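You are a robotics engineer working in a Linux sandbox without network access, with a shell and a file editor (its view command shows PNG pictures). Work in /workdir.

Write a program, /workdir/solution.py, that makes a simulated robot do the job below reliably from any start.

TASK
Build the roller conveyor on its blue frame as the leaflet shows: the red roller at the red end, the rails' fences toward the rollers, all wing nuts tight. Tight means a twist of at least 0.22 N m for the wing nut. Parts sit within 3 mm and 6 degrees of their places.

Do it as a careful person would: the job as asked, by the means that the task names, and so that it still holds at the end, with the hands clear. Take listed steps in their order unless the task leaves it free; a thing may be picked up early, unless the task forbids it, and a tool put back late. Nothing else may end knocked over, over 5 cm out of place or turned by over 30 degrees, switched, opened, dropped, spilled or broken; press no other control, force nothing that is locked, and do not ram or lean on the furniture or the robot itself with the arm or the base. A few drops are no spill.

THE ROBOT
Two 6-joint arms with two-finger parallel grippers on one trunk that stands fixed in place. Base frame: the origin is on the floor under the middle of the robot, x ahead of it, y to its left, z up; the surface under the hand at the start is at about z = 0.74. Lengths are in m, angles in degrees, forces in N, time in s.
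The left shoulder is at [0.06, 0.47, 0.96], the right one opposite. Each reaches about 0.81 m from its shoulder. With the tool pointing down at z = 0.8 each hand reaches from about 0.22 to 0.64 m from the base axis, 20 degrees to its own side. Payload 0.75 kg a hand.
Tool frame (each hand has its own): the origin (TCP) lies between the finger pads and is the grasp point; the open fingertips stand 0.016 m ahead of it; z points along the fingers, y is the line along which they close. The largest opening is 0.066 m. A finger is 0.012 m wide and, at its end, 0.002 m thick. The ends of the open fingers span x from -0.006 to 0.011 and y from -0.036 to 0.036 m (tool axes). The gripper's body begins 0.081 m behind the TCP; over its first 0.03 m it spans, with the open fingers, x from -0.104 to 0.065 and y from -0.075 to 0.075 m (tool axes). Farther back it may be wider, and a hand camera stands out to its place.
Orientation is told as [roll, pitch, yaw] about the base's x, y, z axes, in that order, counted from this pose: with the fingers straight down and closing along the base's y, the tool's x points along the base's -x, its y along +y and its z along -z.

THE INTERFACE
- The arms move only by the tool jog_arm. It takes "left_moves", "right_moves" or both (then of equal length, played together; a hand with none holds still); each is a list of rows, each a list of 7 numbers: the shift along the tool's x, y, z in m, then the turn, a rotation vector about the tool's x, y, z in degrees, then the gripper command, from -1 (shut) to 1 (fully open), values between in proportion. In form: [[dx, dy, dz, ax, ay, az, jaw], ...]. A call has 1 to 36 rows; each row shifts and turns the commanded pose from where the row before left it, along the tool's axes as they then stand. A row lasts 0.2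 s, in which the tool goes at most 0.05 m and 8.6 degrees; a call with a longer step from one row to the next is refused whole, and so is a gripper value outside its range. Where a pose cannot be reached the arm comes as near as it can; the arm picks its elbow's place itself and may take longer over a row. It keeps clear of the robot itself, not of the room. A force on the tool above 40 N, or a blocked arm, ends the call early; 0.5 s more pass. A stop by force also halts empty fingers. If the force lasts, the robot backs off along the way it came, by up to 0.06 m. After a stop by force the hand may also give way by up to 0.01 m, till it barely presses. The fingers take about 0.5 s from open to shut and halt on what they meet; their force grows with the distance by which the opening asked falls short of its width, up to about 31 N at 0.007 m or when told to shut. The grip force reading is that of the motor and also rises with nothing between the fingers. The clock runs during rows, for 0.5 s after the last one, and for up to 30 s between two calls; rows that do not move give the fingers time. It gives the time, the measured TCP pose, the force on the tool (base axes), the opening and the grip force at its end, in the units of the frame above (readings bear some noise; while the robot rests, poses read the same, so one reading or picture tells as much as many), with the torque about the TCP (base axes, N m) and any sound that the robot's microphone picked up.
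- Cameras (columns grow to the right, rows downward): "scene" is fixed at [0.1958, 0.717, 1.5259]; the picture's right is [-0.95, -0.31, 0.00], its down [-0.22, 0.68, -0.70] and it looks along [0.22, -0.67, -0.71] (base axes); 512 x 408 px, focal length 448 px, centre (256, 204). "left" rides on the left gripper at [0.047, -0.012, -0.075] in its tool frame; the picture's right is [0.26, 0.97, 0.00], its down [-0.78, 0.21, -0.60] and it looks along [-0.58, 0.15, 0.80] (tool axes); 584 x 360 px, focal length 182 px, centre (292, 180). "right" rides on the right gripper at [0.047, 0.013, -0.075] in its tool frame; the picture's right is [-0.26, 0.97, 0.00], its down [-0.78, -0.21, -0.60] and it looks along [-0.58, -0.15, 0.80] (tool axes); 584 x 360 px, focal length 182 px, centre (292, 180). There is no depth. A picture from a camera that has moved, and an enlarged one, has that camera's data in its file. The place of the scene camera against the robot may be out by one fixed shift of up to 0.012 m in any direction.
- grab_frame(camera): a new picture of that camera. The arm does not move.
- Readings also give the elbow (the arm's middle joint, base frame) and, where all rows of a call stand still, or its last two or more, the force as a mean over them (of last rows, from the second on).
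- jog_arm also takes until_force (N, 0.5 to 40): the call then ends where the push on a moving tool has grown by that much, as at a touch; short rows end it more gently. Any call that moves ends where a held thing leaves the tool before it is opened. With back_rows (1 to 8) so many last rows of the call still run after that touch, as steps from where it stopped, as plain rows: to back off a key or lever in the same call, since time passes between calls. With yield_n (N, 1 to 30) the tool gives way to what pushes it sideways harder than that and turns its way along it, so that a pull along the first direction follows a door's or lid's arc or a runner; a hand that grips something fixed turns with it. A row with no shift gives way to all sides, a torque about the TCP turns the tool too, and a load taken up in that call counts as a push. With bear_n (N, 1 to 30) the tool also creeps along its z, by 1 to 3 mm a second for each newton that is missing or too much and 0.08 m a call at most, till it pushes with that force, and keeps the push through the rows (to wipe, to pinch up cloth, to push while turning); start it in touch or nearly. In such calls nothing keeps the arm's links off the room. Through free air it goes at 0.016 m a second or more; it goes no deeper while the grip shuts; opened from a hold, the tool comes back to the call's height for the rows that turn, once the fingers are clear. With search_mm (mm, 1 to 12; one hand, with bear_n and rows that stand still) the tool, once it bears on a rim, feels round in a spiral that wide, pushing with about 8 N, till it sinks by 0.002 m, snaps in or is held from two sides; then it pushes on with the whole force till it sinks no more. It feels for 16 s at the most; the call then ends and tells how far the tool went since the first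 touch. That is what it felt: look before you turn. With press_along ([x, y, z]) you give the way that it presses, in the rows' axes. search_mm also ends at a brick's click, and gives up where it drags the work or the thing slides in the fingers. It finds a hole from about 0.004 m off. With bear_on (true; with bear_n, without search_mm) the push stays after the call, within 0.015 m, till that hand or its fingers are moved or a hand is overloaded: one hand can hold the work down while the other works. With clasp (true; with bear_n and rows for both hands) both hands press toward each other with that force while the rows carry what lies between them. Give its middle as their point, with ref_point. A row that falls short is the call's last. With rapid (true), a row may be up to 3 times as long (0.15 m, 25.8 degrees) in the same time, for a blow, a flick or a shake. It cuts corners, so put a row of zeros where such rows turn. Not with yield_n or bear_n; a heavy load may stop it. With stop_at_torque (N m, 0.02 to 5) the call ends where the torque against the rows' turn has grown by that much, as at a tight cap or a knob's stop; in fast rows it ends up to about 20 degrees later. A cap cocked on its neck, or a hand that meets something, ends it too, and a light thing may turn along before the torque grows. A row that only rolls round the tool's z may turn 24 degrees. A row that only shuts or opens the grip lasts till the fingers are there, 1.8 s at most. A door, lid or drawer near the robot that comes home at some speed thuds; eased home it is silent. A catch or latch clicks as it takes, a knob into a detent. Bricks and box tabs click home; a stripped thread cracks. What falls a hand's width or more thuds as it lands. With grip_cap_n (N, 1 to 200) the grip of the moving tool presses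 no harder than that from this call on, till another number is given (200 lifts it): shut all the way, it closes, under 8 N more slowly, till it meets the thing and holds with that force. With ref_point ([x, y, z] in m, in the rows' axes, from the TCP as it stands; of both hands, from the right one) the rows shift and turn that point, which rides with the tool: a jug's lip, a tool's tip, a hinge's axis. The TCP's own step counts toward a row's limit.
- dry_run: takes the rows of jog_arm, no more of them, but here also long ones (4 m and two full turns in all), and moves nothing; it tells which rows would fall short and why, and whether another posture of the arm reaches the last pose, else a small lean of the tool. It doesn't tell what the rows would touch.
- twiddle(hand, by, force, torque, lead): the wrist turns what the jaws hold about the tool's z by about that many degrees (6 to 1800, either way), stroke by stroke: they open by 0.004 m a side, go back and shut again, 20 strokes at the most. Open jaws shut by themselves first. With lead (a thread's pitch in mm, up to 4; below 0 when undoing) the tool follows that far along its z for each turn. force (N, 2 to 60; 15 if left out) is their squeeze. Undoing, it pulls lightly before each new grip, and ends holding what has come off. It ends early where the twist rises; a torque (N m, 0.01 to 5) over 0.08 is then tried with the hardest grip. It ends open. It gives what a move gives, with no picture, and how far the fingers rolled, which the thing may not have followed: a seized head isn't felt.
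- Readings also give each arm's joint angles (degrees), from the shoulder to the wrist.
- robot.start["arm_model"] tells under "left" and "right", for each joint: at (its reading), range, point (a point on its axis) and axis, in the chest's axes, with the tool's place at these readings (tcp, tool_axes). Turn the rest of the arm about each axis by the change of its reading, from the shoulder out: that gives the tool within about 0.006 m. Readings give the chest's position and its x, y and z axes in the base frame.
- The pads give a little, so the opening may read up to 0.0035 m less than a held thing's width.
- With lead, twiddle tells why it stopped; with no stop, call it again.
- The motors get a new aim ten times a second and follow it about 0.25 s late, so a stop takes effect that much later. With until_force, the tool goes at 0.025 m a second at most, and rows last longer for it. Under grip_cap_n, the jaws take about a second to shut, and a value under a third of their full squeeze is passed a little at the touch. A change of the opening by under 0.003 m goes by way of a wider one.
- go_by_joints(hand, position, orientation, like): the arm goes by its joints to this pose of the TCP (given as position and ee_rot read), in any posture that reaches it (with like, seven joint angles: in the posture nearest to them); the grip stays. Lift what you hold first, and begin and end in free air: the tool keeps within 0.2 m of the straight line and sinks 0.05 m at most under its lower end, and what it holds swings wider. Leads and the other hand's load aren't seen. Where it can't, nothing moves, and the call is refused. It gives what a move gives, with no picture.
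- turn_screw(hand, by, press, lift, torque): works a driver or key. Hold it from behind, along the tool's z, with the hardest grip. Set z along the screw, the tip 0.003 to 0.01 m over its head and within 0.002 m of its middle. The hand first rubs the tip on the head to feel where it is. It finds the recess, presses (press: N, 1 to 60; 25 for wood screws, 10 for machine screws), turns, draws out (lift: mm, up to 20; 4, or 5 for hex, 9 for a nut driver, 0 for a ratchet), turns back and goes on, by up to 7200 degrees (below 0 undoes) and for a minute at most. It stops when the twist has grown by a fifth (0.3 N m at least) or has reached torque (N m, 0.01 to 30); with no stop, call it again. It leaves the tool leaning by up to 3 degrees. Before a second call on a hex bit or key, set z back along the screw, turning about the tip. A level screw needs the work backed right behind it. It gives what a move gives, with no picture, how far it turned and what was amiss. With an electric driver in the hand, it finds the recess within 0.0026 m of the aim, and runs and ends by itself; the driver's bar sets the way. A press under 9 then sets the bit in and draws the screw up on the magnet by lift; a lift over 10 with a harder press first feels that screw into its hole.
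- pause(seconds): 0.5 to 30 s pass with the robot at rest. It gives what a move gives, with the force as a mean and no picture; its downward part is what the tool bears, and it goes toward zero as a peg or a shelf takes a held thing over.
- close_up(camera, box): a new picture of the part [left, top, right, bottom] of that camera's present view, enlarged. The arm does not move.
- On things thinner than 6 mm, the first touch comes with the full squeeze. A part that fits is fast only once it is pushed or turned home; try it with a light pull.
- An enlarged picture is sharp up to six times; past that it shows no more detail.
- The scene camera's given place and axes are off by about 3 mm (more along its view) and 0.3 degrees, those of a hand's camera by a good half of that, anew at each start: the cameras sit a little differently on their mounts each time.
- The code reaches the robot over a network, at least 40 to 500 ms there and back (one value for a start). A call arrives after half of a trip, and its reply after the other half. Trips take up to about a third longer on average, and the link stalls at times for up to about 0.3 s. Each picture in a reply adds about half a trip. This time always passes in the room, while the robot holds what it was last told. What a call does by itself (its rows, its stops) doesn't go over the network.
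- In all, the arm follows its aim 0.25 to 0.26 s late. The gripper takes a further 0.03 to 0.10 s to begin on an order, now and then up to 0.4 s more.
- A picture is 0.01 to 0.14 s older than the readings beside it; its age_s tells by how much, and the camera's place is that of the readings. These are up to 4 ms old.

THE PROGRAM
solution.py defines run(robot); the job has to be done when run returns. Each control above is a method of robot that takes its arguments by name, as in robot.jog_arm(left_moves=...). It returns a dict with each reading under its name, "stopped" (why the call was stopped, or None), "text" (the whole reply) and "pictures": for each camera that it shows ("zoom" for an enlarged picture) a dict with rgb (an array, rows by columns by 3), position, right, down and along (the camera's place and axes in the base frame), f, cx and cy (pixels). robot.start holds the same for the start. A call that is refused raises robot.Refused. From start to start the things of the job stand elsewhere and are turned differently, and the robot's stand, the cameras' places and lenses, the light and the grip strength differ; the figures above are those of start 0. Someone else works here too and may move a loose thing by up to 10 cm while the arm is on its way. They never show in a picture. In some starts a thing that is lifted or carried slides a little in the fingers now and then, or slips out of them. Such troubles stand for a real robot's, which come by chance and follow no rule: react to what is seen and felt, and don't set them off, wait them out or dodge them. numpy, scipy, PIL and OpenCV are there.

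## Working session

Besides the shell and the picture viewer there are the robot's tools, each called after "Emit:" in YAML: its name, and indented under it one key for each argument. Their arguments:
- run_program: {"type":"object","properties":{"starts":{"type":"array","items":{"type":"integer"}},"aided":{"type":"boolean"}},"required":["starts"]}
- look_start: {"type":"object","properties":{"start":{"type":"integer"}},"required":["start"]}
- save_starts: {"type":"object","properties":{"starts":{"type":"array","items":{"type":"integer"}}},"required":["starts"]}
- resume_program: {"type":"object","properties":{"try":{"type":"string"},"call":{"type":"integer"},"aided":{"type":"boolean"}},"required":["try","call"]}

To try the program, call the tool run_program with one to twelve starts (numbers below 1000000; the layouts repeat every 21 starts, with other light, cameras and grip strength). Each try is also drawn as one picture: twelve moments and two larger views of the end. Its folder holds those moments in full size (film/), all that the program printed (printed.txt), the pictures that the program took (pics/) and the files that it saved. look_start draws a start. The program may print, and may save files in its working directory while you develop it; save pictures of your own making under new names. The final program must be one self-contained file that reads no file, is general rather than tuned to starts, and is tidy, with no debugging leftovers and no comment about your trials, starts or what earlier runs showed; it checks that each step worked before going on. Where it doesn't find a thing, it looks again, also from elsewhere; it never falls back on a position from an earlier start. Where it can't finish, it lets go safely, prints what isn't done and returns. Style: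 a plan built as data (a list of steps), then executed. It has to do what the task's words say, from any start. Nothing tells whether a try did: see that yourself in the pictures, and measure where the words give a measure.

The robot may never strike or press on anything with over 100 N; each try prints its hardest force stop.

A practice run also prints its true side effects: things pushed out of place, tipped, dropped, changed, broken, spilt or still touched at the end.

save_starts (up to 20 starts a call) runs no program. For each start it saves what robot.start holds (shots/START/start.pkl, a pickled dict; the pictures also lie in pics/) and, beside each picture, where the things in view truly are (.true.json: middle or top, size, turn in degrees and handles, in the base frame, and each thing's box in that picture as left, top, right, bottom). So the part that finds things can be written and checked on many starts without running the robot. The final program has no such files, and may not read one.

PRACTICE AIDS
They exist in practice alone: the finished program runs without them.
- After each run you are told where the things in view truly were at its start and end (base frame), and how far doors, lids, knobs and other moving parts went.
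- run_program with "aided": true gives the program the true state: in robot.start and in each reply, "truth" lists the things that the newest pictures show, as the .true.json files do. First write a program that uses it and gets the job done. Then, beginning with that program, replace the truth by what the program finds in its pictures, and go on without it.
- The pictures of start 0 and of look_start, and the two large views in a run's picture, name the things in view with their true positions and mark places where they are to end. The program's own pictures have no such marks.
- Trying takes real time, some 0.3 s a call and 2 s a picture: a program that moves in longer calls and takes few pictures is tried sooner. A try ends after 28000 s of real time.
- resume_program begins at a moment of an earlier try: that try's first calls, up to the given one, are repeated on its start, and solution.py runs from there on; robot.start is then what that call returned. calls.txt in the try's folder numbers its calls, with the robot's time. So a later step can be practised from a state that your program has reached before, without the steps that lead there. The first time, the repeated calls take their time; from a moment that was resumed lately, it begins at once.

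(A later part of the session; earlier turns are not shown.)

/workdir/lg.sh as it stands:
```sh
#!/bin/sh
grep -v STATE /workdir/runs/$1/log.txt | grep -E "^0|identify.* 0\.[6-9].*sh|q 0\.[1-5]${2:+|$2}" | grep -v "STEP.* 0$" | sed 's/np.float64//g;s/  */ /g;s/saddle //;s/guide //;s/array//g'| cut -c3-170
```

View /workdir/runs/020_start0/film.png

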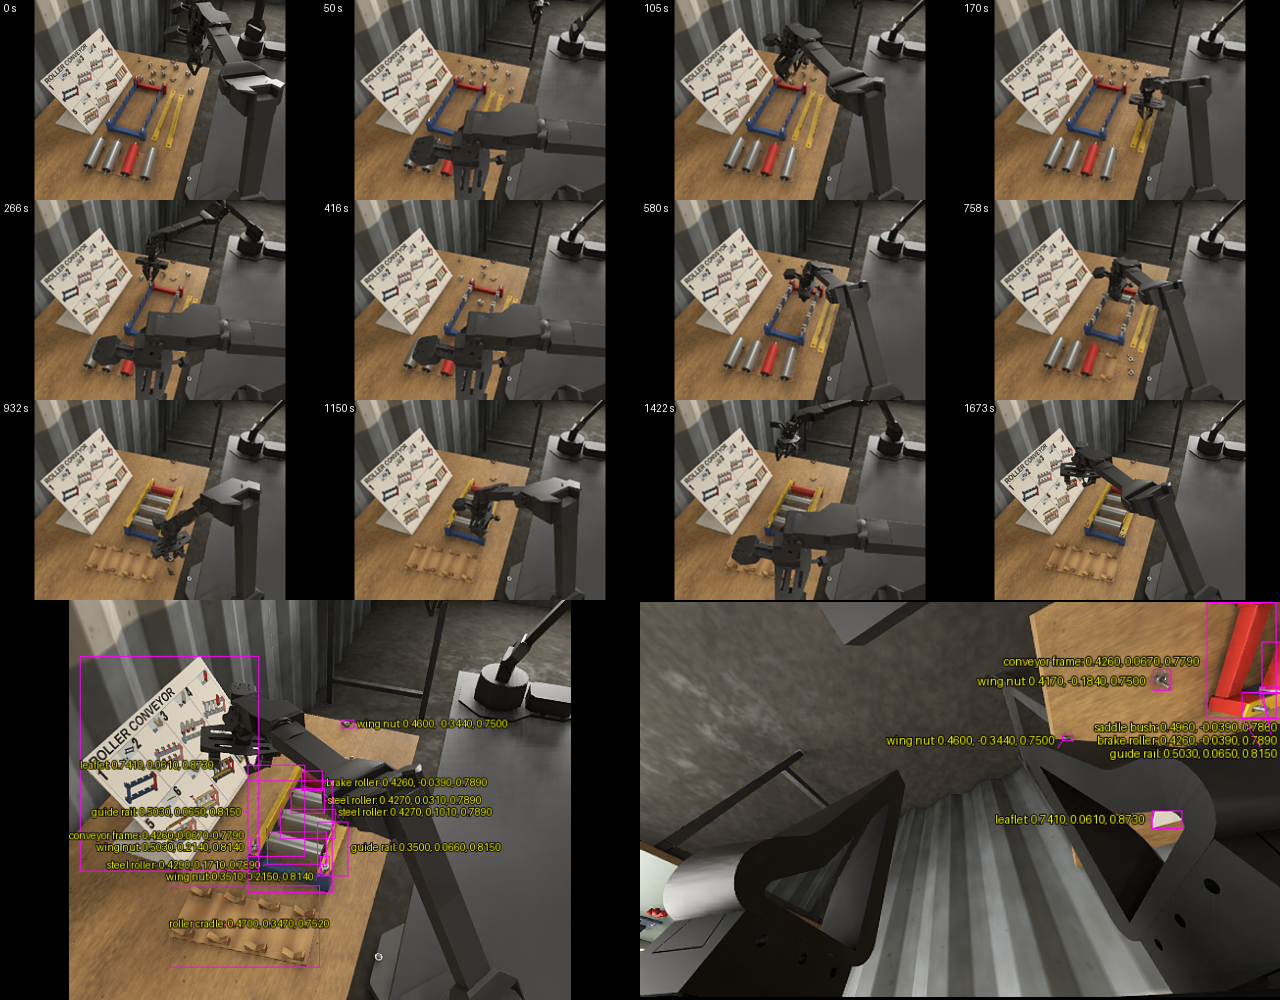

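```bash
cd /workdir && grep -A3 "draw -56" runs/020_start0/log.txt | cut -c1-150; ./lg.sh 020_start8 | grep -v "identify.* 0\.[7-9][0-9]* *\] sh\|see r" | cut -c1-130 | awk '$1>100' | grep -v "fitted\|cost 0\."; echo; ./lg.sh 020_start9 'slid|stroke' | awk '$1>110'| grep -v "see r" | cut -c1-130
```

```text
0 920 1215s draw -56 strain [0.05] [0.] []
1 922 1217s   see frame q 0.92 sh 0.02 chi 1 [-0.7  0.  -0.3] [-0.   0.1 -0. ]
0 922 1217s TROUBLE the frame is not where it was thought to be
0 922 1217s STEP 20 bring the red end within reach 1
130 184s draw 0 strain [0.79] [inf] []
130 184s pick bush [ 288. -235. -0.] right cost 1.05 lean 15 w 14 to [381. 63. 31.]
167 248s pick bush [398. -48. -0.] left cost 1.68 lean 15 w 14 to [522. 64. 32.]
197 298s pick bush [579. 132. 0.] left cost 1.58 lean 15 w 14 to [383. 133. 31.]
232 352s pick bush [493. -35. 0.] right cost 1.35 lean 15 w 26 to [282. -66. 0.]
256 404s TROUBLE the bush is not where it was thought to be
256 404s STEP 5 set a bush into its notch 1
262 410s pick bush [562. -65. -0.] right cost 2.14 lean 20 w 26 to [282. -66. 0.]
315 538s see bush q 0.44 sh 1.00 chi 11 [-1.6 1.3 1.7] [ 0.3 0.5 -0.2]
315 538s TROUBLE the bush is not where it was thought to be
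315 538s STEP 6 set a bush into its notch 1
319 548s pick bush [228. -90. 0.] left cost 1.30 lean 0 w 14 to [383. 205. 31.]
396 688s BLOCKED [ -3.41 0.88 -28.15]
521 893s pick wing nut [480. -77. 0.] right cost 1.18 lean 5 w 16 to [282. -66. 0.]
524 905s see wing nut q 0.57 sh 1.00 chi 5 [0.3 1.2 0.2] [ 0.1 -0. 0. ]
540 930s pick wing nut [ 588. -165. 0.] right cost 4.71 lean 30 w 38 to [444. 78. 0.]
543 938s see wing nut q 0.20 sh 1.00 chi 1 [-0.6 -0.1 0.1] [-0. 0. -0.1]
543 938s TROUBLE the wing nut is not where it was thought to be
543 938s STEP 10 lay the other parts ready for the hands that will fit them 1
547 944s pick wing nut [ 491. -135. 0.] right cost 4.62 lean 30 w 38 to [444. 78. 0.]
549 954s see wing nut q 0.56 sh 1.00 chi 5 [ 0.5 -1.2 -0.2] [-0. -0. 0.3]
581 1016s pick wing nut [ 591. -167. 0.] right cost 4.71 lean 30 w 38 to [444. 78. 0.]
731 1258s see frame q 0.43 sh 0.11 chi 0 [-0.1 0. -0.1] [ 0. 0. -0.]
788 1335s see frame q 0.13 sh 0.02 chi 0 [-0. 0. -0.] [ 0. 0. -0.]
795 1343s BLOCKED [ -3.08 2.04 -18.25]
812 1361s draw 0 strain [0.] [0.] []
836 1403s started [-0.19 -0.02 -4.26] rose 0.27 [-8.6, 2.6, -4.0] in tool [-0.7 0.11 19.1 ]
872 1474s see frame q 0.59 sh 0.09 chi 0 [-0.4 0.1 -0.1] [ 0. 0. -0.1]
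901 1529s twists [0. 0.24 0.42 0.46 0.55 0.59]
905 1534s tight 10 62.93
905 1534s pick wing nut [574. 454. 0.] left cost 1.25 lean 0 w 16 to [377. 317. 64.]
933 1578s started [-0.51 0.21 -4.3 ] rose 0.20 [-3.4, 0.6, -6.1] in tool [-0.33 0.09 17.72]
999 1710s twists [0. 0.27 0.4 0.5 0.51]
1003 1715s tight 10 63.28
1003 1715s draw -152 strain [0.03] [0.] []
1005 1717s TROUBLE the frame is not where it was thought to be
1005 1717s STEP 20 bring the red end within reach 1
1073 1898s TROUBLE a frame is not found
1073 1898s STEP 20 bring the red end within reach 2
1141 2081s TROUBLE a frame is not found
1141 2081s STEP 20 bring the red end within reach 3
1209 2264s TROUBLE a frame is not found

116 130s see frame q 0.54 sh 0.24 chi 0 [-0.1 0.3 -0.3] [ 0. -0. -0.]
118 132s see frame q 0.23 sh 0.25 chi 2 [ 0. 1.4 -1.4] [ 0.2 -0. 0. ]
120 135s draw -88 strain [1.06] [0.13] [('rail', ([378., -18.]), ([267., -12.]))]
120 135s pick rail [378. -18. 0.] right cost 0.02 lean 0 w 3 to [267. -12. 0.]
145 176s slide -88 right 0.32
146 177s slid [ 0.11 -0.06 -0.03] [10.2, 10.5, 1.7] [ 0.62 -0.61 0.25] 5.00
147 178s slid [-0.22 -0.35 -0.15] [17.1, 16.0, 0.3] [ 1.13 -1.11 0.4 ] 5.00
148 179s slid [-3.39 -2.65 -0.01] [16.8, 15.4, 1.0] [ 1.52 -1.21 0.35] 4.80
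149 180s slid [-6.72 -4.59 -0.15] [19.1, 13.5, -0.7] [ 1.33 -0.99 0.37] 4.80
150 181s slid [-9.76 -5.83 -0.09] [19.2, 11.5, 0.3] [ 1.44 -0.88 0.39] 5.10
151 182s slid [-9.7 -5.91 -0.16] [19.7, 8.6, 0.6] [ 1.78 -0.68 0.68] 5.10
152 183s slid [-9.86 -5.86 -0.1 ] [18.0, 4.5, -0.1] [ 1.99 -0.58 0.78] 5.10
153 184s slid [-12.69 -5.59 -0.07] [17.2, 0.2, 0.7] [ 2.11 -0.16 0.97] 5.20
154 185s slid [-19.94 -3.73 -0.02] [15.2, -1.1, 1.7] [1.57 0.46 0.65] 5.10
155 186s slid [-21.22 -3.23 -0.14] [16.1, -3.5, 3.9] [1.84 0.35 0.47] 5.10
156 187s slid [-23.95 -1.96 -0.26] [19.3, 0.4, 2.3] [1.82 0.46 0.37] 5.10
157 188s slid [-30.49 -0.16 -0.34] [20.1, -0.3, 2.4] [ 2.06 0.66 -0.01] 5.20
158 189s slid [-41.86 2.95 -0.15] [18.9, 1.3, 0.3] [ 1.79 0.6 -0.36] 5.20
159 190s slid [-58.11 5.65 -0.27] [18.7, 3.9, -0.2] [ 1.47 0.54 -1.09] 5.10
160 190s slid [-72.98 5.37 -0.3 ] [17.1, 5.8, 0.4] [ 1.3 0.39 -1.41] 5.10
161 192s slid [-85.83 4.04 -0.36] [17.4, 6.8, 0.4] [ 1.42 0.34 -1.14] 5.10
162 192s slid [-91.31 2.75 -0.33] [15.1, 5.2, -0.4] [ 1.24 -0.02 -0.89] 5.10
166 200s frame at [414.74 -20.88 -0.07 -0.01 0.06 1.92]
166 200s pick bush [ 369. -328. 0.] right cost 0.02 lean 0 w 14 to [ 348. -128. 32.]
195 229s fitted bush [ 0.07 -0.41 0.72 0.19 0.07 -0.65]
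195 229s pick bush [ 434. -394. -0.] right cost 0.04 lean 0 w 14 to [ 488. -123. 31.]
231 268s fitted bush [ 0.02 0.11 0.64 0.17 0.06 -0.29]
231 268s pick bush [ 377. -282. 0.] right cost 0.02 lean 0 w 14 to [346. -58. 32.]
262 300s fitted bush [ 0.26 0.01 0.5 0.21 0.19 -0.4 ]
262 300s pick bush [ 344. -378. 0.] right cost 0.64 lean 10 w 14 to [486. -54. 31.]
294 336s fitted bush [ 0.38 -0.4 0.46 -0.29 -0.37 -0.7 ]
294 336s pick bush [ 485. -231. 0.] right cost 0.10 lean 5 w 14 to [344. 12. 31.]
320 368s BLOCKED [ -0.47 -0.5 -21.92]
342 386s fitted bush [ 0.18 -0.36 0.51 0.24 0.4 -0.28]
342 386s pick bush [ 427. -332. 0.] right cost 2.15 lean 25 w 14 to [484. 17. 31.]
380 433s fitted bush [ 0.44 -0.41 1.24 -0.34 -0.06 0.38]
380 433s pick bush [ 437. -228. 0.] right cost 0.98 lean 15 w 14 to [341. 82. 31.]
419 474s fitted bush [ 0.54 -0.45 0.57 -0.27 -0.24 -0.8 ]
419 474s pick bush [ 683. -232. 0.] right cost 3.24 lean 25 w 14 to [426. 24. 0.]
439 510s pick bush [428. 24. -0.] left cost 0.31 lean 10 w 14 to [481. 87. 31.]
476 558s fitted bush [ 0.25 0.42 0.87 -0.18 0.11 0.31]
476 558s pick wing nut [ 573. -325. 0.] right cost 0.87 lean 5 w 16 to [390. 6. 0.]
493 589s pick wing nut [388. 3. -0.] left cost 0.72 lean 5 w 16 to [606. 330. 0.]
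516 628s pick wing nut [ 653. -341. 0.] right cost 1.61 lean 15 w 16 to [408. 24. 0.]
519 642s see wing nut q 0.59 sh 1.00 chi 6 [-1.4 -0.6 -0.1] [-0. 0. -0.6]
534 668s pick wing nut [408. 25. -0.] left cost 1.14 lean 5 w 16 to [606. 294. 0.]
555 706s pick red roller [387. 260. 35.] left cost 0.66 lean 5 w 40 to [426. 6. 20.]
574 731s pick red roller [425. 7. 20.] right cost 0.52 lean 14 w 40 to [ 480. -246. 20.]
597 769s pick steel roller [314. 261. 35.] left cost 0.89 lean 10 w 40 to [417. -57. 49.]
629 807s fitted steel roller [-0.94 0.8 0.34 -0.02 -0.45 0.05]
629 807s pick steel roller [458. 259. 35.] left cost 0.18 lean 0 w 40 to [415. 13. 49.]
663 844s fitted steel roller [-0.43 0.74 0.68 0. 0.09 -0.05]
663 844s pick steel roller [530. 257. 35.] left cost 0.06 lean 0 w 40 to [412. 82. 49.]
689 875s BLOCKED [-0.7 1. -1.82]
708 889s fitted steel roller [ 0.55 -0.02 1.07 -0.02 -0.6 -0.11]
708 889s pick red roller [ 481. -248. 20.] right cost 0.02 lean 0 w 40 to [ 419. -128. 50.]
736 922s fitted red roller [-0.64 -0.91 0.39 -0.15 -0.67 -0.33]
736 922s pick rail [ 304. -108. 0.] right cost 1.27 lean 15 w 3 to [491. -19. 60.]
759 948s BLOCKED [ -2.49 -0.37 -18.27]
777 961s BLOCKED [ -2.28 -2.25 -19.1 ]
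780 962s see frame q 0.58 sh 0.12 chi 0 [-0.1 0.1 0.3] [-0. 0.1 0. ]
790 970s BLOCKED [-0.51 -0.19 -2.33]
808 984s fitted rail [-0.06 0.05 0.97 -0.31 -0.24 -0.31]
808 984s pick rail [267. -12. -0.] right cost 0.20 lean 0 w 3 to [339. -24. 60.]
836 1016s fitted rail [-0.03 0.43 0.53 0.02 0.26 0.04]
836 1016s draw 0 strain [0.01] [0.] []
836 1016s pick wing nut [606. 328. -0.] left cost 1.33 lean 0 w 16 to [487. 129. 62.]
862 1055s started [ 0.66 -0.88 -2.32] rose 0.10 [-9.3, 8.2, -0.2] in tool [-0.02 0.06 18.76]
876 1072s stroke 69.72 0.10 15.60 [1.1, -1.0, -0.1]
880 1082s stroke 68.97 0.13 15.60 [3.0, -2.1, 0.7]
884 1092s stroke 68.23 0.07 15.80 [-7.4, 5.6, 0.1]
898 1108s stroke 67.23 0.04 15.60 [4.0, -4.7, 0.4]
902 1118s stroke 66.49 0.15 15.50 [-0.7, -0.4, -0.1]
906 1128s stroke 65.74 0.10 15.10 [0.4, 0.4, -0.6]
917 1143s stroke 65.29 0.11 15.70 [3.2, -3.5, -0.2]
921 1150s stroke 64.54 0.08 15.50 [-4.1, 2.7, 2.4]
925 1160s stroke 63.79 0.13 15.60 [3.9, -3.5, -0.7]
928 1164s see frame q 0.42 sh 0.07 chi 0 [-0.4 0.3 -0.1] [0. 0. 0.]
929 1164s see wing nut q 0.47 sh 0.95 chi 1 [0. 0.1 0.4] [-0. 0. 6.2]
929 1164s TROUBLE the wing nut is not where it was thought to be
929 1164s STEP 18 screw a wing nut tight at the blue end 1
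932 1167s identify wing nut [484.29 129.35 66.88] up [-0.01 -0. 1. ] [0.82 0.88 0.9 ] sh 1.00 other 0 36
933 1167s pick wing nut [482. 130. 67.] left cost 0.80 lean 0 w 16 to [484. 129. 62.]
940 1177s TROUBLE the left arm was stopped: stopped in row 5 (left hand): the held thing left the tool; the commanded pose is now 
940 1177s STEP 18 screw a wing nut tight at the blue end 2
944 1181s identify wing nut [484.37 129.28 66.88] up [-0. -0. 1.] [0.87 0.88 0.89] sh 1.00 other 0 36
945 1181s see frame q 0.29 sh 0.08 chi 0 [-0.3 -0. 0. ] [-0. 0. -0.]
945 1181s pick wing nut [476. 134. 67.] left cost 1.23 lean 0 w 16 to [484. 129. 62.]
953 1191s TROUBLE the left arm was stopped: stopped in row 5 (left hand): the held thing left the tool; the commanded pose is now 
953 1191s STEP 18 screw a wing nut tight at the blue end 3
957 1195s identify wing nut [484.36 129.28 66.88] up [0. 0.01 1. ] [0.86 0.89 0.94] sh 0.87 other 0 36
958 1195s see frame q 0.19 sh 0.08 chi 0 [-0.2 -0. 0. ] [ 0. 0. -0.]
958 1195s pick wing nut [465. 138. 67.] left cost 1.66 lean 0 w 16 to [484. 129. 62.]
967 1207s TROUBLE the left arm was stopped: stopped in row 5 (left hand): the held thing left the tool; the commanded pose is now 
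```

```bash
cd /workdir && awk '$2>=232 && $2<=319' runs/020_start8/log.txt | grep -v "^2\|STATE" | sed 's/  */ /g' | cut -c3-140; cat dev/show.py
```

```text
232 352s see saddle bush q 0.64 sh 0.75 chi 1 [ 0. 0.6 -0.4] [ 0.5 0.7 -0.5]
232 352s fitted saddle bush [ 0. 0.46 -2.14 0.45 0.68 -0.49]
232 352s STEP 5 set a saddle bush into its notch 0
232 352s pick saddle bush [493. -35. 0.] right cost 1.35 lean 15 w 26 to [282. -66. 0.]
235 364s see saddle bush q 0.89 sh 1.00 chi 19 [ 0.9 -2.8 0.7] [-0.1 -0. 0. ]
237 367s settle 2 [0.17 1.97 3.87] [-1.47 -1.91 -0.44]
239 369s see saddle bush q 0.92 sh 1.00 chi 12 [ 0.3 -1.6 -0.4] [-0. 0. 0.]
243 374s settle 4 [-0.29 0.43 0.37] [-0.37 -0.87 0.07]
244 376s gripped 25.00 29.60
246 378s see saddle bush q 0.91 sh 0.84 chi 0 [ 0.2 -0.4 -0. ] [-0.1 -0.3 0.1]
248 384s see saddle bush q 0.92 sh 0.84 chi 1 [ 0.1 -0. -0.2] [ 0.1 -0.3 0.1]
253 391s see saddle bush q 0.78 sh 1.00 chi 1 [ 0.3 -0.3 0.4] [ 0. -0. -0.3]
253 391s pick saddle bush [283. -65. 0.] left cost 0.27 lean 10 w 14 to [523. 135. 32.]
256 404s see saddle bush q 0.01 sh 1.00 chi 0 [-0. 0.1 -0. ] [ 0. -0. -0.]
256 404s TROUBLE the saddle bush is not where it was thought to be
256 404s STEP 5 set a saddle bush into its notch 1
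259 410s see frame q 0.75 sh 0.42 chi 1 [-0.3 0. -0.5] [0.1 0.1 0. ]
260 410s identify wing nut [348.7 76.21 63.1 ] up [0.26 0.97 0. ] [0.52 0.68 0.77] sh 0.78 other 0.77 378
261 410s identify wing nut [368.21 169.92 39.56] up [ 0. 0.83 -0.56] [0.93 0.96 0.96] sh 0.83 other 0.96 378
262 410s identify saddle bush [228.95 -88.21 -6.25] up [ 0.02 -0. 1. ] [0.65 0.71 0.78] sh 1.00 other 0.71 126
262 410s pick saddle bush [562. -65. -0.] right cost 2.14 lean 20 w 26 to [282. -66. 0.]
265 447s see saddle bush q 0.89 sh 1.00 chi 9 [-1.1 -1.4 -0.5] [-0.1 0. -0.1]
267 450s settle 2 [-0.02 1.75 3. ] [ 0.04 -2.23 -0.33]
269 452s see saddle bush q 0.93 sh 1.00 chi 4 [-0.3 -0.4 -0.7] [-0. -0. -0.1]
271 455s settle 2 [-0.09 0.2 1.05] [-0.16 -0.93 -0.09]
272 456s gripped 24.90 30.20
274 458s see saddle bush q 0.91 sh 0.84 chi 4 [ 0.1 -1.5 0. ] [-0.1 -0.2 0.1]
276 465s see saddle bush q 0.89 sh 0.86 chi 0 [ 0. -0.1 -0.2] [-0.4 -0.1 0.1]
281 472s see saddle bush q 0.79 sh 1.00 chi 3 [-0.3 -0.1 1. ] [-0.1 0. 0.1]
281 472s pick saddle bush [282. -66. 0.] left cost 0.27 lean 10 w 14 to [523. 135. 32.]
284 485s see saddle bush q 0.91 sh 1.00 chi 8 [-0.5 -2. -0.5] [-0.2 -0.1 -0.2]
286 488s settle 2 [ 0.05 -1.65 4.02] [-0.77 -2.21 0.01]
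288 490s see saddle bush q 0.89 sh 1.00 chi 3 [-0.2 -0.1 -0.7] [-0.1 -0. -0.1]
288 490s settle 0 [ 0.05 0.42 -0.67] [-0.16 -0.17 0.07]
289 493s gripped 13.60 30.10
291 495s see saddle bush q 0.91 sh 0.88 chi 1 [-0.2 0.1 -0.7] [-0.2 -0.5 0.6]
293 501s see saddle bush q 0.92 sh 0.88 chi 0 [ 0. -0. -0.1] [-0.1 -0.2 -0.2]
294 501s see frame q 0.82 sh 0.19 chi 1 [0.4 0.3 0.3] [0.1 0. 0.1]
296 505s settle 2 [-0.05 -1.26 1.05] [-1.01 0.02 -0.48]
297 505s see saddle bush q 0.94 sh 0.87 chi 0 [-0. 0. -0.1] [ 0. -0.1 -0.1]
298 505s see frame q 0.84 sh 0.19 chi 0 [-0.1 0.1 0. ] [ 0.1 0. -0. ]
301 509s settle 2 [-0.2 -0.02 0.21] [-0.32 -0.03 0.09]
302 511s down [ 0.74 -0.4 -24.22] [0.12 0.11 0.26] [8.4, -5.0, -1.1]
303 512s down [ -0.05 0.17 -16.09] [0.97 0.64 0.24] [3.0, -2.0, 2.1]
304 513s down [ 0.1 0.15 -9.14] [0.73 0.56 0.05] [-5.0, 3.3, 2.0]
305 514s down [ 0.22 0.19 -4.25] [0.65 0.46 0.17] [-6.0, 4.3, 1.5]
306 516s down [-0.26 0.3 -0.47] [0.55 0.47 0.17] [-12.2, 8.7, 4.9]
307 517s down [-0.61 0.2 -0.46] [ 0.61 0.47 -0.02] [-8.7, 5.5, 5.5]
308 517s see saddle bush q 0.91 sh 0.61 chi 0 [-0.1 -0.1 -0. ] [-0.1 0.1 0.1]
311 521s see saddle bush q 0.93 sh 0.80 chi 0 [-0.4 -0.6 0.3] [ 0.2 -0.2 0. ]
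311 521s fitted saddle bush [-0.29 -0.44 0.77 0.2 -0.23 0.04]
311 521s STEP 6 set a saddle bush into its notch 0
311 521s pick saddle bush [229. -88. -6.] right cost 0.91 lean 10 w 26 to [282. -66. 0.]
315 538s see saddle bush q 0.44 sh 1.00 chi 11 [-1.6 1.3 1.7] [ 0.3 0.5 -0.2]
315 538s TROUBLE the saddle bush is not where it was thought to be
315 538s STEP 6 set a saddle bush into its notch 1
318 548s see frame q 0.69 sh 0.29 chi 5 [-1.3 2.3 0.2] [0. 0.1 0.1]
319 548s identify saddle bush [228. -90. 0.] up [0. 0. 1.] [0.68 0.74 0.75] sh 1.00 other 0.34 126
319 548s pick saddle bush [228. -90. 0.] left cost 1.30 lean 0 w 14 to [383. 205. 31.]
"""show.py run call[,call...] [cols] : overlays of the fits noted at these calls (raw with r suffix)"""
import sys;sys.path.insert(0,'/workdir/dev')
from harness import *
from rec import *
def overlay(p,items,blockers=(),k=1,im=None):
    if im is None:im=cv2.resize(p.rgb.astype(np.uint8),None,fx=k,fy=k,interpolation=cv2.INTER_CUBIC)
    for shape,T,*col in items:
        i=p.outline(shape,T,blockers)[0]
        for u,v in (p.pixels(apply(T,shape.points[i]))+.5)*k-.5:cv2.circle(im,(int(u*16),int(v*16)),10,col[0] if col else(0,255,0),-1,cv2.LINE_AA,4)
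    return im
def show(run,calls,cols=3,out='/tmp/m.png',scale=1):
    L=load(run);pics={e[1]:e for e in L if e[0] in('grab_frame','close_up')};ims=[]
    for c in calls:
        raw=str(c).endswith('r');n=int(str(c).rstrip('ra'));n=max(k for k in pics if k<=n);p=Picture(picture(run,pics[n]));im=p.rgb.astype(np.uint8).copy();y=14
        cv2.putText(im,f'{n}',(4,y),0,.5,(255,255,0),1,cv2.LINE_AA)
        for e in L:
            if e[0]=='fit' and e[1]==n and not raw:
                k=e[2];bl=[(SHAPES[s],T) for s,T in k['blockers']]
                if k.get('T0') is not None and k['quality']<.6:overlay(p,[(SHAPES[k['kind']],k['T0'],(255,0,255))],bl,im=im)
                if str(c).endswith('a'):overlay(p,[(s_,T_,(0,255,255)) for s_,T_ in bl],im=im)
                overlay(p,[(SHAPES[k['kind']],k['T'])],bl,im=im);cv2.putText(im,f"{k['tag']} {k['quality']:.2f}",(44,y),0,.5,(255,255,0),1,cv2.LINE_AA);y+=15
        ims.append(im if scale==1 else cv2.resize(im,None,fx=scale,fy=scale,interpolation=cv2.INTER_AREA))
    sheet(ims,out,cols)
if __name__=='__main__':show(sys.argv[1],sys.argv[2].split(','),int(sys.argv[3]) if len(sys.argv)>3 else 3,scale=float(sys.argv[4]) if len(sys.argv)>4 else 1)
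```

```bash
cd /workdir && export OMP_NUM_THREADS=1 && python dev/show.py 020_start8 259r,260,261,262,315,232 3 0.75
```

```text
(no output)
```

View /tmp/m.png

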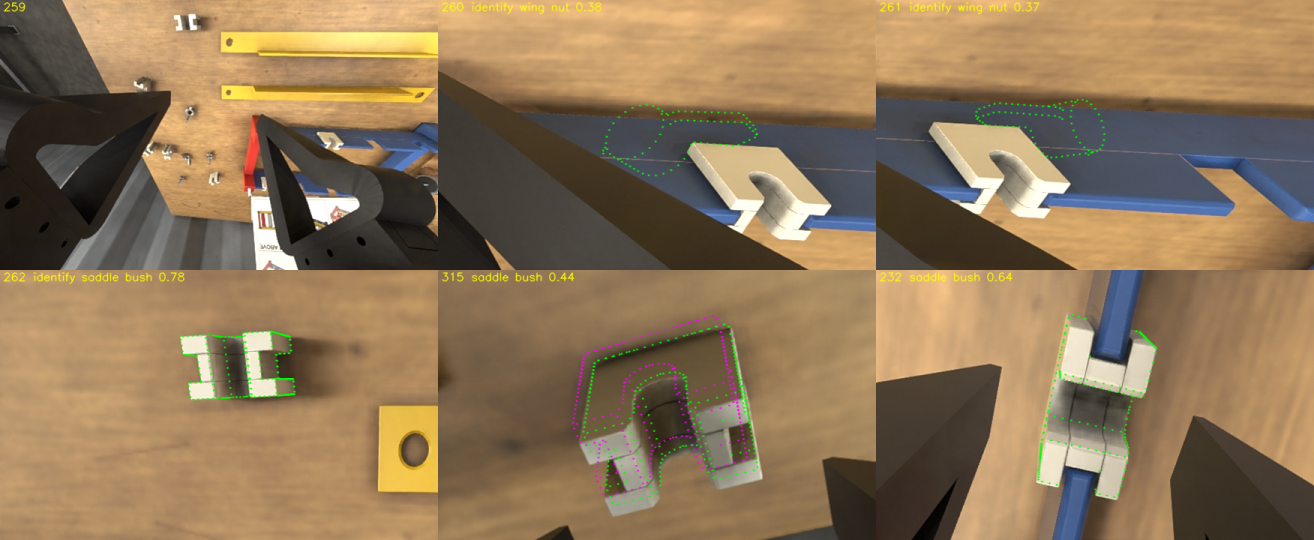

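```bash
cd /workdir && awk '$2>=741 && $2<=808' runs/020_start9/log.txt | grep -v "STATE\|see steel\|see red" | sed 's/  */ /g;s/guide //' | cut -c3-140
```

```text
742 932s see rail q 0.98 sh 0.63 chi 0 [ 0. -0. 0.] [-0. 0. 0.]
743 933s inch [ 0.49 -2.07 -1.98] cmd [-2.01 -5.57 -4.48] went [ 0.05 -3.24 -3.15] F [0.9, 1.0, 2.8]
744 934s inch [0.39 0.67 0.67] cmd [3.39 4.67 3.17] went [ 0.32 0.74 -0.41] F [-3.9, -5.5, 2.3]
744 934s settle 2 [0.21 0.27 1.2 ] [0.28 0.05 0.55]
745 935s gripped 2.40 33.10
747 937s see rail q 0.97 sh 0.22 chi 0 [-0. 0.2 0.1] [-0.1 0.3 -0.1]
749 942s see rail q 0.96 sh 0.22 chi 0 [-0. 0.1 0.1] [-0.1 -0. 0.1]
750 942s see frame q 0.82 sh 0.07 chi 0 [-0.2 -0. 0. ] [-0. 0. -0.]
751 943s inch [ 0.47 2.1 -2.14] cmd [-3.53 6.1 -2.14] went [ 0.6 1.5 -2.42] F [-11.3, -11.3, -1.2]
751 943s settle 1 [-0.08 1.06 -0.11] [-0.07 -0.18 -0.38]
752 943s see rail q 0.96 sh 0.22 chi 0 [-0. 0. 0.1] [-0. -0.1 0.1]
753 943s see frame q 0.64 sh 0.07 chi 1 [ 0.4 -0. -0.1] [-0. -0. -0.]
754 944s inch [ 0.24 0.92 -3.96] cmd [-1.26 -0.58 -5.21] went [ 0.23 1.79 -3.19] F [-7.5, -7.1, -0.3]
755 945s inch [ 0.02 -0.64 -1.26] cmd [ 3.52 -4.64 -0.01] went [-0.1 0. -0.1] F [1.1, 0.7, 0.6]
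756 946s inch [ 0.1 -0.64 -1.18] cmd [ 0.1 -0.64 1.32] went [ 0.2 -0.79 -0.21] F [-1.9, -0.2, -0.5]
756 946s settle 3 [-0.04 0.08 -1.16] [-0.05 -0.1 -0.36]
757 947s inch [-0.04 0.08 -8. ] cmd [ -0.54 0.08 -11.75] went [ 1.15 0.14 -5.1 ] F [5.2, 4.4, 5.8]
757 947s down [ -1.33 -0.17 -18.15] [-0.46 0.31 -0.43] [5.2, 4.4, 5.8]
758 948s inch [-1.33 -0.17 -8. ] cmd [-4.83 3.33 -5.5 ] went [ 1.11 0.19 -0. ] F [5.6, 3.1, 10.9]
758 948s down [ -2.53 -0.38 -18.19] [-0.68 0.41 -0.52] [5.6, 3.1, 10.9]
759 948s see rail q 0.97 sh 0.22 chi 0 [-0. 0.1 0.2] [-0.1 0.3 -0.1]
759 948s BLOCKED [ -2.49 -0.37 -18.27]
761 949s see rail q 0.98 sh 0.22 chi 0 [-0. 0.1 0.2] [0.1 0. 0.1]
762 949s see frame q 0.69 sh 0.08 chi 0 [-0.1 0.1 0. ] [-0. 0. -0.]
764 951s inch [1.63 0.36 3.3 ] cmd [ 2.63 -0.64 -1.7 ] went [0.99 0.2 1.91] F [-4.8, -3.3, -4.0]
764 951s settle 1 [0.89 0.14 1.94] [ 0.38 -0.14 -0.07]
765 951s see rail q 0.97 sh 0.22 chi 0 [-0. -0. 0.1] [-0. -0.4 0.1]
766 951s see frame q 0.79 sh 0.07 chi 0 [ 0. -0.1 -0. ] [-0. 0. -0.]
767 952s inch [ 0.78 0.21 -2.2 ] cmd [-5.22 3.21 -0.95] went [1.02 1.17 0.5 ] F [11.7, 9.6, -1.3]
768 954s inch [-0.24 -0.9 -2.69] cmd [ 3.76 -4.4 -2.69] went [ 0.22 -0.4 -0.9 ] F [8.6, 9.9, -1.4]
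769 954s inch [-0.42 -0.58 -1.93] cmd [-0.92 -0.08 -1.93] went [-1.85 -1.4 -7.24] F [15.2, 13.9, -2.5]
770 955s inch [1.32 0.8 4.26] cmd [1.82 0.3 0.51] went [ 0.18 -0.68 1.6 ] F [-3.3, -2.5, -3.7]
771 956s inch [1.25 1.41 2.92] cmd [-3.25 4.91 -2.08] went [1.29 0.99 2.71] F [-4.7, -5.2, -2.8]
772 957s inch [0.05 0.48 0.57] cmd [ 0.05 0.48 -1.93] went [0.72 0.49 0.21] F [-5.6, -5.8, -2.8]
773 958s inch [-0.64 -0.01 0.36] cmd [-1.14 -0.51 4.11] went [-0.41 -0.19 0.09] F [1.9, 1.2, -2.8]
773 958s settle 7 [-0.29 0.23 0.35] [0.1 0.43 0. ]
774 959s inch [-0.29 0.23 -8. ] cmd [ -1.29 -0.27 -10.5 ] went [ 1.87 1.76 -1.32] F [6.3, 6.2, 1.4]
774 959s down [ -2.52 -1.74 -20.5 ] [-0.69 0.95 -0.04] [6.3, 6.2, 1.4]
775 960s inch [-2.52 -1.74 -8. ] cmd [-0.52 -0.24 -1.75] went [-0.36 0.1 -1.6 ] F [10.3, 9.9, 3.1]
775 960s down [ -2.2 -1.87 -18.92] [-0.79 1.05 -0.06] [10.3, 9.9, 3.1]
776 961s inch [-2.2 -1.87 -8. ] cmd [ 2.8 -3.87 -4.25] went [0.03 0.29 0.01] F [8.0, 7.6, 4.3]
776 961s down [ -2.31 -2.26 -18.97] [-0.96 1.26 0.02] [8.0, 7.6, 4.3]
777 961s see rail q 0.97 sh 0.22 chi 1 [0. 0.1 0.2] [-0.1 1.1 0.2]
777 961s BLOCKED [ -2.28 -2.25 -19.1 ]
779 962s see rail q 0.95 sh 0.22 chi 0 [-0. 0. 0.1] [ 0. 0.1 -0.1]
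780 962s see frame q 0.58 sh 0.12 chi 0 [-0.1 0.1 0.3] [-0. 0.1 0. ]
782 965s inch [ 0.81 -1.41 0.11] cmd [ 1.31 -0.91 0.11] went [ 1.12 -1.49 0.2 ] F [9.7, 9.2, -3.5]
782 965s settle 1 [-0.16 -0.17 -0.07] [ 0.13 0.31 -0.06]
783 965s see rail q 0.96 sh 0.22 chi 0 [ 0. -0. -0.] [-0.1 -0. 0. ]
784 965s see frame q 0.76 sh 0.07 chi 0 [ 0. -0.1 -0. ] [-0. -0. -0.]
785 966s inch [-0.16 -0.24 -3.92] cmd [-2.66 1.76 -3.92] went [-0.32 -0.67 -4.51] F [14.5, 12.5, -2.1]
785 966s settle 1 [ 0.19 0.46 -0.09] [ 0.13 0.38 -0.27]
786 967s inch [ 0.19 0.46 -8. ] cmd [ -2.81 1.96 -11.75] went [ 0.46 0.24 -6.24] F [11.9, 10.1, -1.3]
786 967s down [ -0.4 0.26 -15.95] [-0.33 0.58 -0.53] [11.9, 10.1, -1.3]
787 968s inch [-0.4 0.26 -8. ] cmd [ -0.9 -0.24 -10.5 ] went [-0.04 -0.45 -7.13] F [9.7, 8.9, -0.5]
787 968s down [-0.41 0.74 -8.87] [-0.53 0.67 -0.49] [9.7, 8.9, -0.5]
788 969s inch [-0.41 0.74 -8. ] cmd [ -0.91 -0.76 -10.5 ] went [-0.23 0.73 -6.23] F [5.7, 5.1, 1.7]
788 969s down [-0.35 -0.06 -2.76] [-0.99 0.97 -0.37] [5.7, 5.1, 1.7]
789 970s inch [-0.35 -0.06 -6.76] cmd [ 2.65 -1.06 -5.51] went [ 0.11 0.1 -0.4 ] F [1.4, 0.9, 3.8]
789 970s down [-0.5 -0.19 -2.38] [-1.04 0.98 -0.18] [1.4, 0.9, 3.8]
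790 970s see rail q 0.98 sh 0.22 chi 0 [ 0. -0. -0.1] [0.2 0.1 0.3]
790 970s BLOCKED [-0.51 -0.19 -2.33]
792 972s see rail q 0.97 sh 0.21 chi 0 [-0. 0.1 0.1] [-0. 0.5 -0.1]
793 972s see frame q 0.82 sh 0.07 chi 0 [ 0.2 -0. -0.1] [-0. -0. -0.1]
795 974s inch [-1.09 -1.22 -6.92] cmd [-3.09 -0.72 -1.92] went [ 0.65 0.49 -1.8 ] F [5.6, 3.7, 0.7]
796 975s inch [-1.71 -1.69 -5.43] cmd [-2.71 0.31 0.82] went [-2.04 -1.83 -5.96] F [9.3, 8.6, -1.4]
796 975s settle 2 [ 0.27 0.14 -0.35] [-0.41 0.16 -0.21]
797 975s see rail q 0.97 sh 0.22 chi 0 [ 0. -0. 0.] [-0.1 0. -0.1]
798 975s see frame q 0.79 sh 0.07 chi 0 [-0.1 -0. 0.1] [-0. 0. -0.]
799 976s inch [ 0.14 0.12 -4.09] cmd [-0.36 0.12 -6.59] went [-0.49 -0.37 -5.01] F [9.4, 8.6, -0.3]
800 977s inch [0.58 0.46 0.16] cmd [ 0.58 -0.54 -2.34] went [ 0.41 0.48 -0. ] F [7.4, 7.0, -1.0]
800 977s settle 2 [0.18 0.02 0.15] [-0.79 0.36 -0.49]
801 978s inch [ 0.18 0.02 -8. ] cmd [ -1.82 0.52 -11.75] went [ -0.7 -1.25 -10.65] F [8.5, 7.6, -0.2]
801 978s down [ 0.91 1.39 -11.27] [-0.98 0.45 -0.39] [8.5, 7.6, -0.2]
802 979s inch [ 0.91 1.39 -8. ] cmd [ 1.41 1.39 -13. ] went [ 0.81 1.13 -8.3 ] F [-6.9, -7.7, 0.7]
802 979s down [ 0.14 0.33 -2.96] [-1.02 0.44 -0.52] [-6.9, -7.7, 0.7]
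803 980s inch [ 0.14 0.33 -6.96] cmd [ 4.64 -4.17 -6.96] went [ 0.14 0.4 -1.77] F [-13.8, -12.2, 5.9]
803 980s down [ 0.01 -0.24 -1.21] [-0.92 0.64 -0.15] [-13.8, -12.2, 5.9]
804 981s inch [ 0.01 -0.24 -5.21] cmd [-6.49 2.26 1.04] went [-0.03 -0.11 -0.1 ] F [7.5, 5.3, 8.3]
804 981s down [-0.09 -0.21 -1.18] [-1.24 0.94 -0.28] [7.5, 5.3, 8.3]
805 981s see rail q 0.92 sh 0.21 chi 1 [-0. -0. -0.2] [0.4 0.2 0.3]
808 984s see rail q 0.92 sh 0.60 chi 0 [-0.5 0.1 -0.1] [-0.3 -0.3 -0.3]
808 984s fitted rail [-0.06 0.05 0.97 -0.31 -0.24 -0.31]
808 984s STEP 16 put a rail over its studs 0
808 984s pick rail [267. -12. -0.] right cost 0.20 lean 0 w 3 to [339. -24. 60.]
```

```bash
cd /workdir && awk '($2>=383 && $2<=397)||($2>=782 && $2<=796)' runs/020_start8/log.txt | grep -v "STATE\|see steel\|see red" | sed 's/  */ /g;s/guide //' | cut -c3-140
```

```text
383 675s inch [1.77 0.72 1.59] cmd [6.77 3.22 4.09] went [ 0.79 -0.03 0.63] F [-9.9, 5.7, -0.5]
384 676s inch [1.23 0.59 1.02] cmd [1.23 0.59 1.02] went [1.1 0.48 0.8 ] F [-8.1, 5.4, 0.4]
384 676s settle 2 [0.34 0.21 0.39] [-0.73 -0.25 -0.29]
385 676s see saddle bush q 0.98 sh 0.87 chi 0 [-0. 0. -0.] [ 0. -0. -0.]
386 676s see frame q 0.83 sh 0.23 chi 1 [-0.3 0.1 0. ] [ 0. -0. -0.1]
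388 680s inch [ 0.2 -0.76 0.72] cmd [ 1.2 -3.26 -1.78] went [-0.1 -0.3 0.3] F [-4.7, 3.7, -0.9]
389 681s inch [ 0.29 -0.51 0.47] cmd [ 0.29 -0.51 -2.03] went [ 1.41 -1.27 1.75] F [-6.8, 3.8, -1.5]
390 682s inch [-1.03 0.61 -1.03] cmd [-2.53 1.11 3.97] went [-0.5 -0.11 -0.78] F [11.3, -5.0, -1.7]
391 683s inch [-0.57 0.7 -0.36] cmd [ 2.43 5.2 -0.36] went [-1.5 1.29 -1.58] F [11.8, -6.8, -2.9]
392 685s inch [ 0.79 -0.47 0.97] cmd [ 1.29 -2.97 -2.78] went [ 0.3 -0.01 0.4 ] F [-5.6, 2.7, -1.9]
393 686s inch [ 0.52 -0.42 0.62] cmd [ 1.02 1.08 -0.63] went [0.5 0.01 0.48] F [-4.9, 3.0, -1.5]
393 686s settle 6 [ 0.07 -0.5 0.25] [ 0.05 -0.13 -0.27]
394 687s inch [ 0.07 -0.5 -8. ] cmd [ -6.43 -2.5 -14.25] went [ 2.51 -1.01 -3.95] F [6.9, -2.4, 7.7]
394 687s down [ -2.99 0.75 -28.38] [ 1.31 0.45 -0.11] [6.9, -2.4, 7.7]
395 688s inch [-2.99 0.75 -8. ] cmd [-0.99 0.75 -6.75] went [ 0.32 -0.16 -0.27] F [4.2, -0.1, 12.9]
395 688s down [ -3.5 0.99 -28.12] [ 1.73 0.62 -0.09] [4.2, -0.1, 12.9]
396 688s see saddle bush q 0.95 sh 0.85 chi 1 [0.1 0.1 0. ] [ 0.5 -0.6 0.1]
396 688s BLOCKED [ -3.41 0.88 -28.15]
782 1328s see rail q 0.81 sh 0.31 chi 0 [ 0. -0. 0.1] [0.7 0.8 0.1]
784 1333s see rail q 0.91 sh 0.30 chi 0 [0. 0. 0.1] [-0.1 0.6 -0.2]
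785 1333s see frame q 1.00 sh 0.02 chi 0 [-0.3 -0. -0.1] [-0. 0. 0.1]
785 1333s see rail q 0.94 sh 0.28 chi 1 [-0. -0.1 -0.9] [-0.1 0.2 -0. ]
786 1335s inch [-2.3 0.37 -5.05] cmd [-3.3 -1.13 -6.3 ] went [-2.41 -0.18 -5.53] F [1.6, -0.7, 2.8]
786 1335s settle 1 [-0.28 0.55 -0.41] [-0.07 0.17 -0.13]
787 1335s see rail q 0.92 sh 0.30 chi 0 [0. 0. 0.] [0.1 0.3 0. ]
788 1335s see frame q 0.13 sh 0.02 chi 0 [-0. 0. -0.] [ 0. 0. -0.]
788 1335s see rail q 0.34 sh 0.25 chi 0 [ 0.1 -0. -0. ] [-0. 0.1 0. ]
789 1337s inch [-0.25 0.47 -4.18] cmd [-0.25 0.47 -4.18] went [-1.16 0.19 -5.05] F [0.5, 0.0, 1.0]
790 1338s inch [0.9 0.14 0.04] cmd [ 2.9 2.64 -1.21] went [ 0.41 0.4 -1. ] F [-0.3, -0.4, 1.2]
791 1340s inch [ 0.55 -0.21 0.89] cmd [ 3.55 -2.71 3.39] went [-0.13 0.25 -0.23] F [-6.9, 5.3, -0.1]
792 1341s inch [ 0.85 -0.59 1. ] cmd [ 0.85 -0.59 1. ] went [ 1.09 -0.61 1.3 ] F [-6.8, 6.2, -0.1]
792 1341s settle 4 [-0.08 -0.07 -0.12] [-0.79 -0.73 -0.15]
793 1342s inch [-0.08 -0.07 -8. ] cmd [ -6.58 -0.57 -11.75] went [ 2.3 -1.73 -3.63] F [4.3, -2.1, 10.2]
793 1342s down [ -2.69 1.93 -18.34] [-0.14 -0.19 -0.12] [4.3, -2.1, 10.2]
794 1343s inch [-2.69 1.93 -8. ] cmd [-0.19 0.43 -3. ] went [ 0.22 -0.07 -0.14] F [2.8, -0.5, 13.7]
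794 1343s down [ -3.01 2.05 -18.16] [ 0.07 -0.11 -0.11] [2.8, -0.5, 13.7]
795 1343s see rail q 0.63 sh 0.30 chi 1 [-0. 0. 0.1] [-0.5 0.1 -0.1]
795 1343s BLOCKED [ -3.08 2.04 -18.25]
```

```bash
cd /workdir && for r in 0 8 9; do awk '/started/{f=1} /tight [0-9]|TROUBLE/{f=0} f' runs/020_start$r/log.txt | grep "see wing\|settle\|see frame" | sed 's/  */ /g;s/guide //' | cut -c3-100; echo; done | awk 'NR<200' | tail -62; export OMP_NUM_THREADS=1; python dev/show.py 020_start9 888,910,929,932,928,931r 3 0.75
```

```text
793 1023s settle 1 [-0.44 0.54 -0.71] [ 0.17 1.6 -0.2 ]
806 1048s see frame q 0.73 sh 0.07 chi 0 [-0.2 0.5 -0.1] [0. 0. 0.]
807 1048s see wing nut q 0.87 sh 0.95 chi 0 [0. 0.1 0.1] [0. 0.1 0.7]
809 1050s settle 1 [0.72 0.54 0.12] [ 0.25 1.54 -0.15]
822 1068s see frame q 0.73 sh 0.15 chi 1 [0.3 0.4 0.2] [0. 0.1 0.1]
823 1068s see wing nut q 0.85 sh 0.89 chi 0 [ 0. 0.1 -0. ] [-0.1 0. 2.5]
854 1109s see frame q 0.85 sh 0.13 chi 1 [-0.4 0.5 -0.1] [0. 0. 0.1]
855 1109s see wing nut q 0.86 sh 1.00 chi 2 [-0.1 0.2 -1.1] [-0.3 -0.2 0.6]
858 1112s settle 2 [ 0.62 -0.21 -0.07] [ 1.58 -0.68 -0.27]
871 1139s see frame q 0.78 sh 0.16 chi 1 [ 0.3 -0. 0.1] [-0.1 0. 0.2]
872 1139s see wing nut q 0.80 sh 1.00 chi 1 [0.1 0.2 0.3] [-0.2 0.2 -0.1]
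875 1142s settle 2 [-0.3 -0.04 0.67] [ 1.24 -0.64 -0.02]
888 1167s see frame q 0.79 sh 0.15 chi 2 [ 0.9 -0.2 0.1] [-0.1 0. 0.2]
889 1167s see wing nut q 0.77 sh 0.99 chi 0 [-0.1 0.1 -0.4] [-0.1 -0. 0.1]
891 1169s settle 1 [-0.31 -0.44 0.23] [ 1.13 -0.32 -0.25]
904 1194s see frame q 0.74 sh 0.16 chi 0 [ 0.4 -0.1 0. ] [0. 0. 0.1]
905 1194s see wing nut q 0.69 sh 0.89 chi 1 [-0.1 -0.2 0.3] [ 0.1 -0.1 -0.5]
907 1196s settle 1 [-0.29 0.09 -0.53] [ 1.17 -0.31 -0.26]
918 1213s see frame q 0.80 sh 0.19 chi 2 [-0.9 0.6 0.2] [0. 0.1 0. ]
919 1213s see wing nut q 0.88 sh 0.95 chi 6 [0.1 0.2 1.6] [-0.2 0.1 3.8]

839 1407s see frame q 0.66 sh 0.07 chi 1 [-0.5 0.1 -0.2] [ 0. 0. -0.2]
840 1407s see wing nut q 0.87 sh 1.00 chi 0 [-0. 0.1 0.1] [0.2 0. 1.2]
841 1409s settle 0 [-0.96 -0.09 0.1 ] [0.43 0.1 0.48]
854 1437s see frame q 0.70 sh 0.06 chi 0 [-0.1 -0.1 -0. ] [-0. 0. 0.]
855 1437s see wing nut q 0.73 sh 1.00 chi 1 [ 0. -0.2 0.3] [0.2 0. 1.3]
859 1443s settle 3 [-0.05 0.27 -0.41] [ 0.75 -0.09 0.37]
872 1474s see frame q 0.59 sh 0.09 chi 0 [-0.4 0.1 -0.1] [ 0. 0. -0.1]
873 1474s see wing nut q 0.88 sh 1.00 chi 0 [0. 0.1 0.4] [ 0. -0. 1.1]
874 1476s settle 0 [ 0.7 -0.49 0.48] [ 0.63 -0.02 -0.15]
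887 1506s see frame q 0.60 sh 0.10 chi 0 [-0.3 0.3 -0.1] [ 0. 0. -0.]
888 1506s see wing nut q 0.83 sh 0.90 chi 1 [-0. -0.1 0.5] [ 0.1 -0. -0.1]
890 1509s settle 1 [ 0.38 -0.74 -0.08] [ 0.69 -0.22 0.43]
903 1531s see frame q 0.80 sh 0.19 chi 2 [0.5 0.2 0.6] [-0.1 0. 0. ]
904 1531s see wing nut q 0.89 sh 0.91 chi 2 [ 0. -0.1 0.7] [0.1 0.1 2.6]
936 1582s see frame q 0.91 sh 0.11 chi 1 [-0.8 -0.4 0.1] [ 0. 0. -0.]
937 1582s see wing nut q 0.83 sh 1.00 chi 1 [-0.1 -0. 0.4] [ 0.3 -0.3 -0.1]
940 1587s settle 2 [0.21 0.08 0.32] [ 0.61 -0.79 0.6 ]
953 1617s see frame q 0.89 sh 0.11 chi 0 [-0.1 -0. 0.2] [-0. -0. 0.]
954 1617s see wing nut q 0.83 sh 1.00 chi 1 [0. 0.1 0.3] [0. 0.1 1.7]
957 1622s settle 2 [-0.33 0.39 -0.68] [ 0.46 -0.43 0.23]
970 1652s see frame q 0.89 sh 0.11 chi 0 [-0.5 -0.2 0.1] [-0. -0. -0.1]
971 1652s see wing nut q 0.83 sh 1.00 chi 1 [0.1 0.1 0.9] [-0.1 0.1 -0.1]
973 1655s settle 1 [-0.64 0.07 -0.2 ] [ 0.2 -0.29 0.68]
986 1686s see frame q 0.88 sh 0.12 chi 1 [-0.3 0.6 0.1] [ 0.1 -0.1 -0. ]
987 1686s see wing nut q 0.85 sh 0.96 chi 1 [-0. -0. 0.6] [ 0. -0.1 0.7]
989 1689s settle 1 [-0. 0.08 -0.52] [ 0.35 -0.49 0.93]
1001 1712s see frame q 0.82 sh 0.22 chi 2 [0.6 0.6 0.1] [-0.2 0. 0.2]
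1002 1712s see wing nut q 0.93 sh 0.94 chi 0 [-0. 0. 0.3] [0. 0. 2.4]

865 1058s see frame q 0.77 sh 0.07 chi 0 [ 0. -0.4 -0.2] [ 0. 0. -0.1]
866 1058s see wing nut q 0.86 sh 1.00 chi 2 [ 0.1 0.2 -0.5] [-0.4 0.3 -0.2]
874 1066s settle 7 [-0.7 0.36 -0.19] [0.28 0.65 0.38]
887 1095s see frame q 0.80 sh 0.07 chi 2 [-0.8 0.7 -0.1] [0. 0. 0.2]
888 1095s see wing nut q 0.81 sh 1.00 chi 1 [-0.1 -0. -0.3] [ 0.2 -0.2 -0.3]
896 1103s settle 7 [-0.2 0.32 -0.53] [0.35 0.19 0.37]
909 1132s see frame q 0.79 sh 0.06 chi 1 [-0.6 0.6 -0.2] [ 0. 0. -0.]
910 1132s see wing nut q 0.86 sh 1.00 chi 0 [ 0.1 -0. 0.4] [-0. 0.1 1.3]
915 1137s settle 4 [-0.65 0.24 -0.38] [0.27 0.66 0.31]
928 1164s see frame q 0.42 sh 0.07 chi 0 [-0.4 0.3 -0.1] [0. 0. 0.]
929 1164s see wing nut q 0.47 sh 0.95 chi 1 [0. 0.1 0.4] [-0. 0. 6.2]
```

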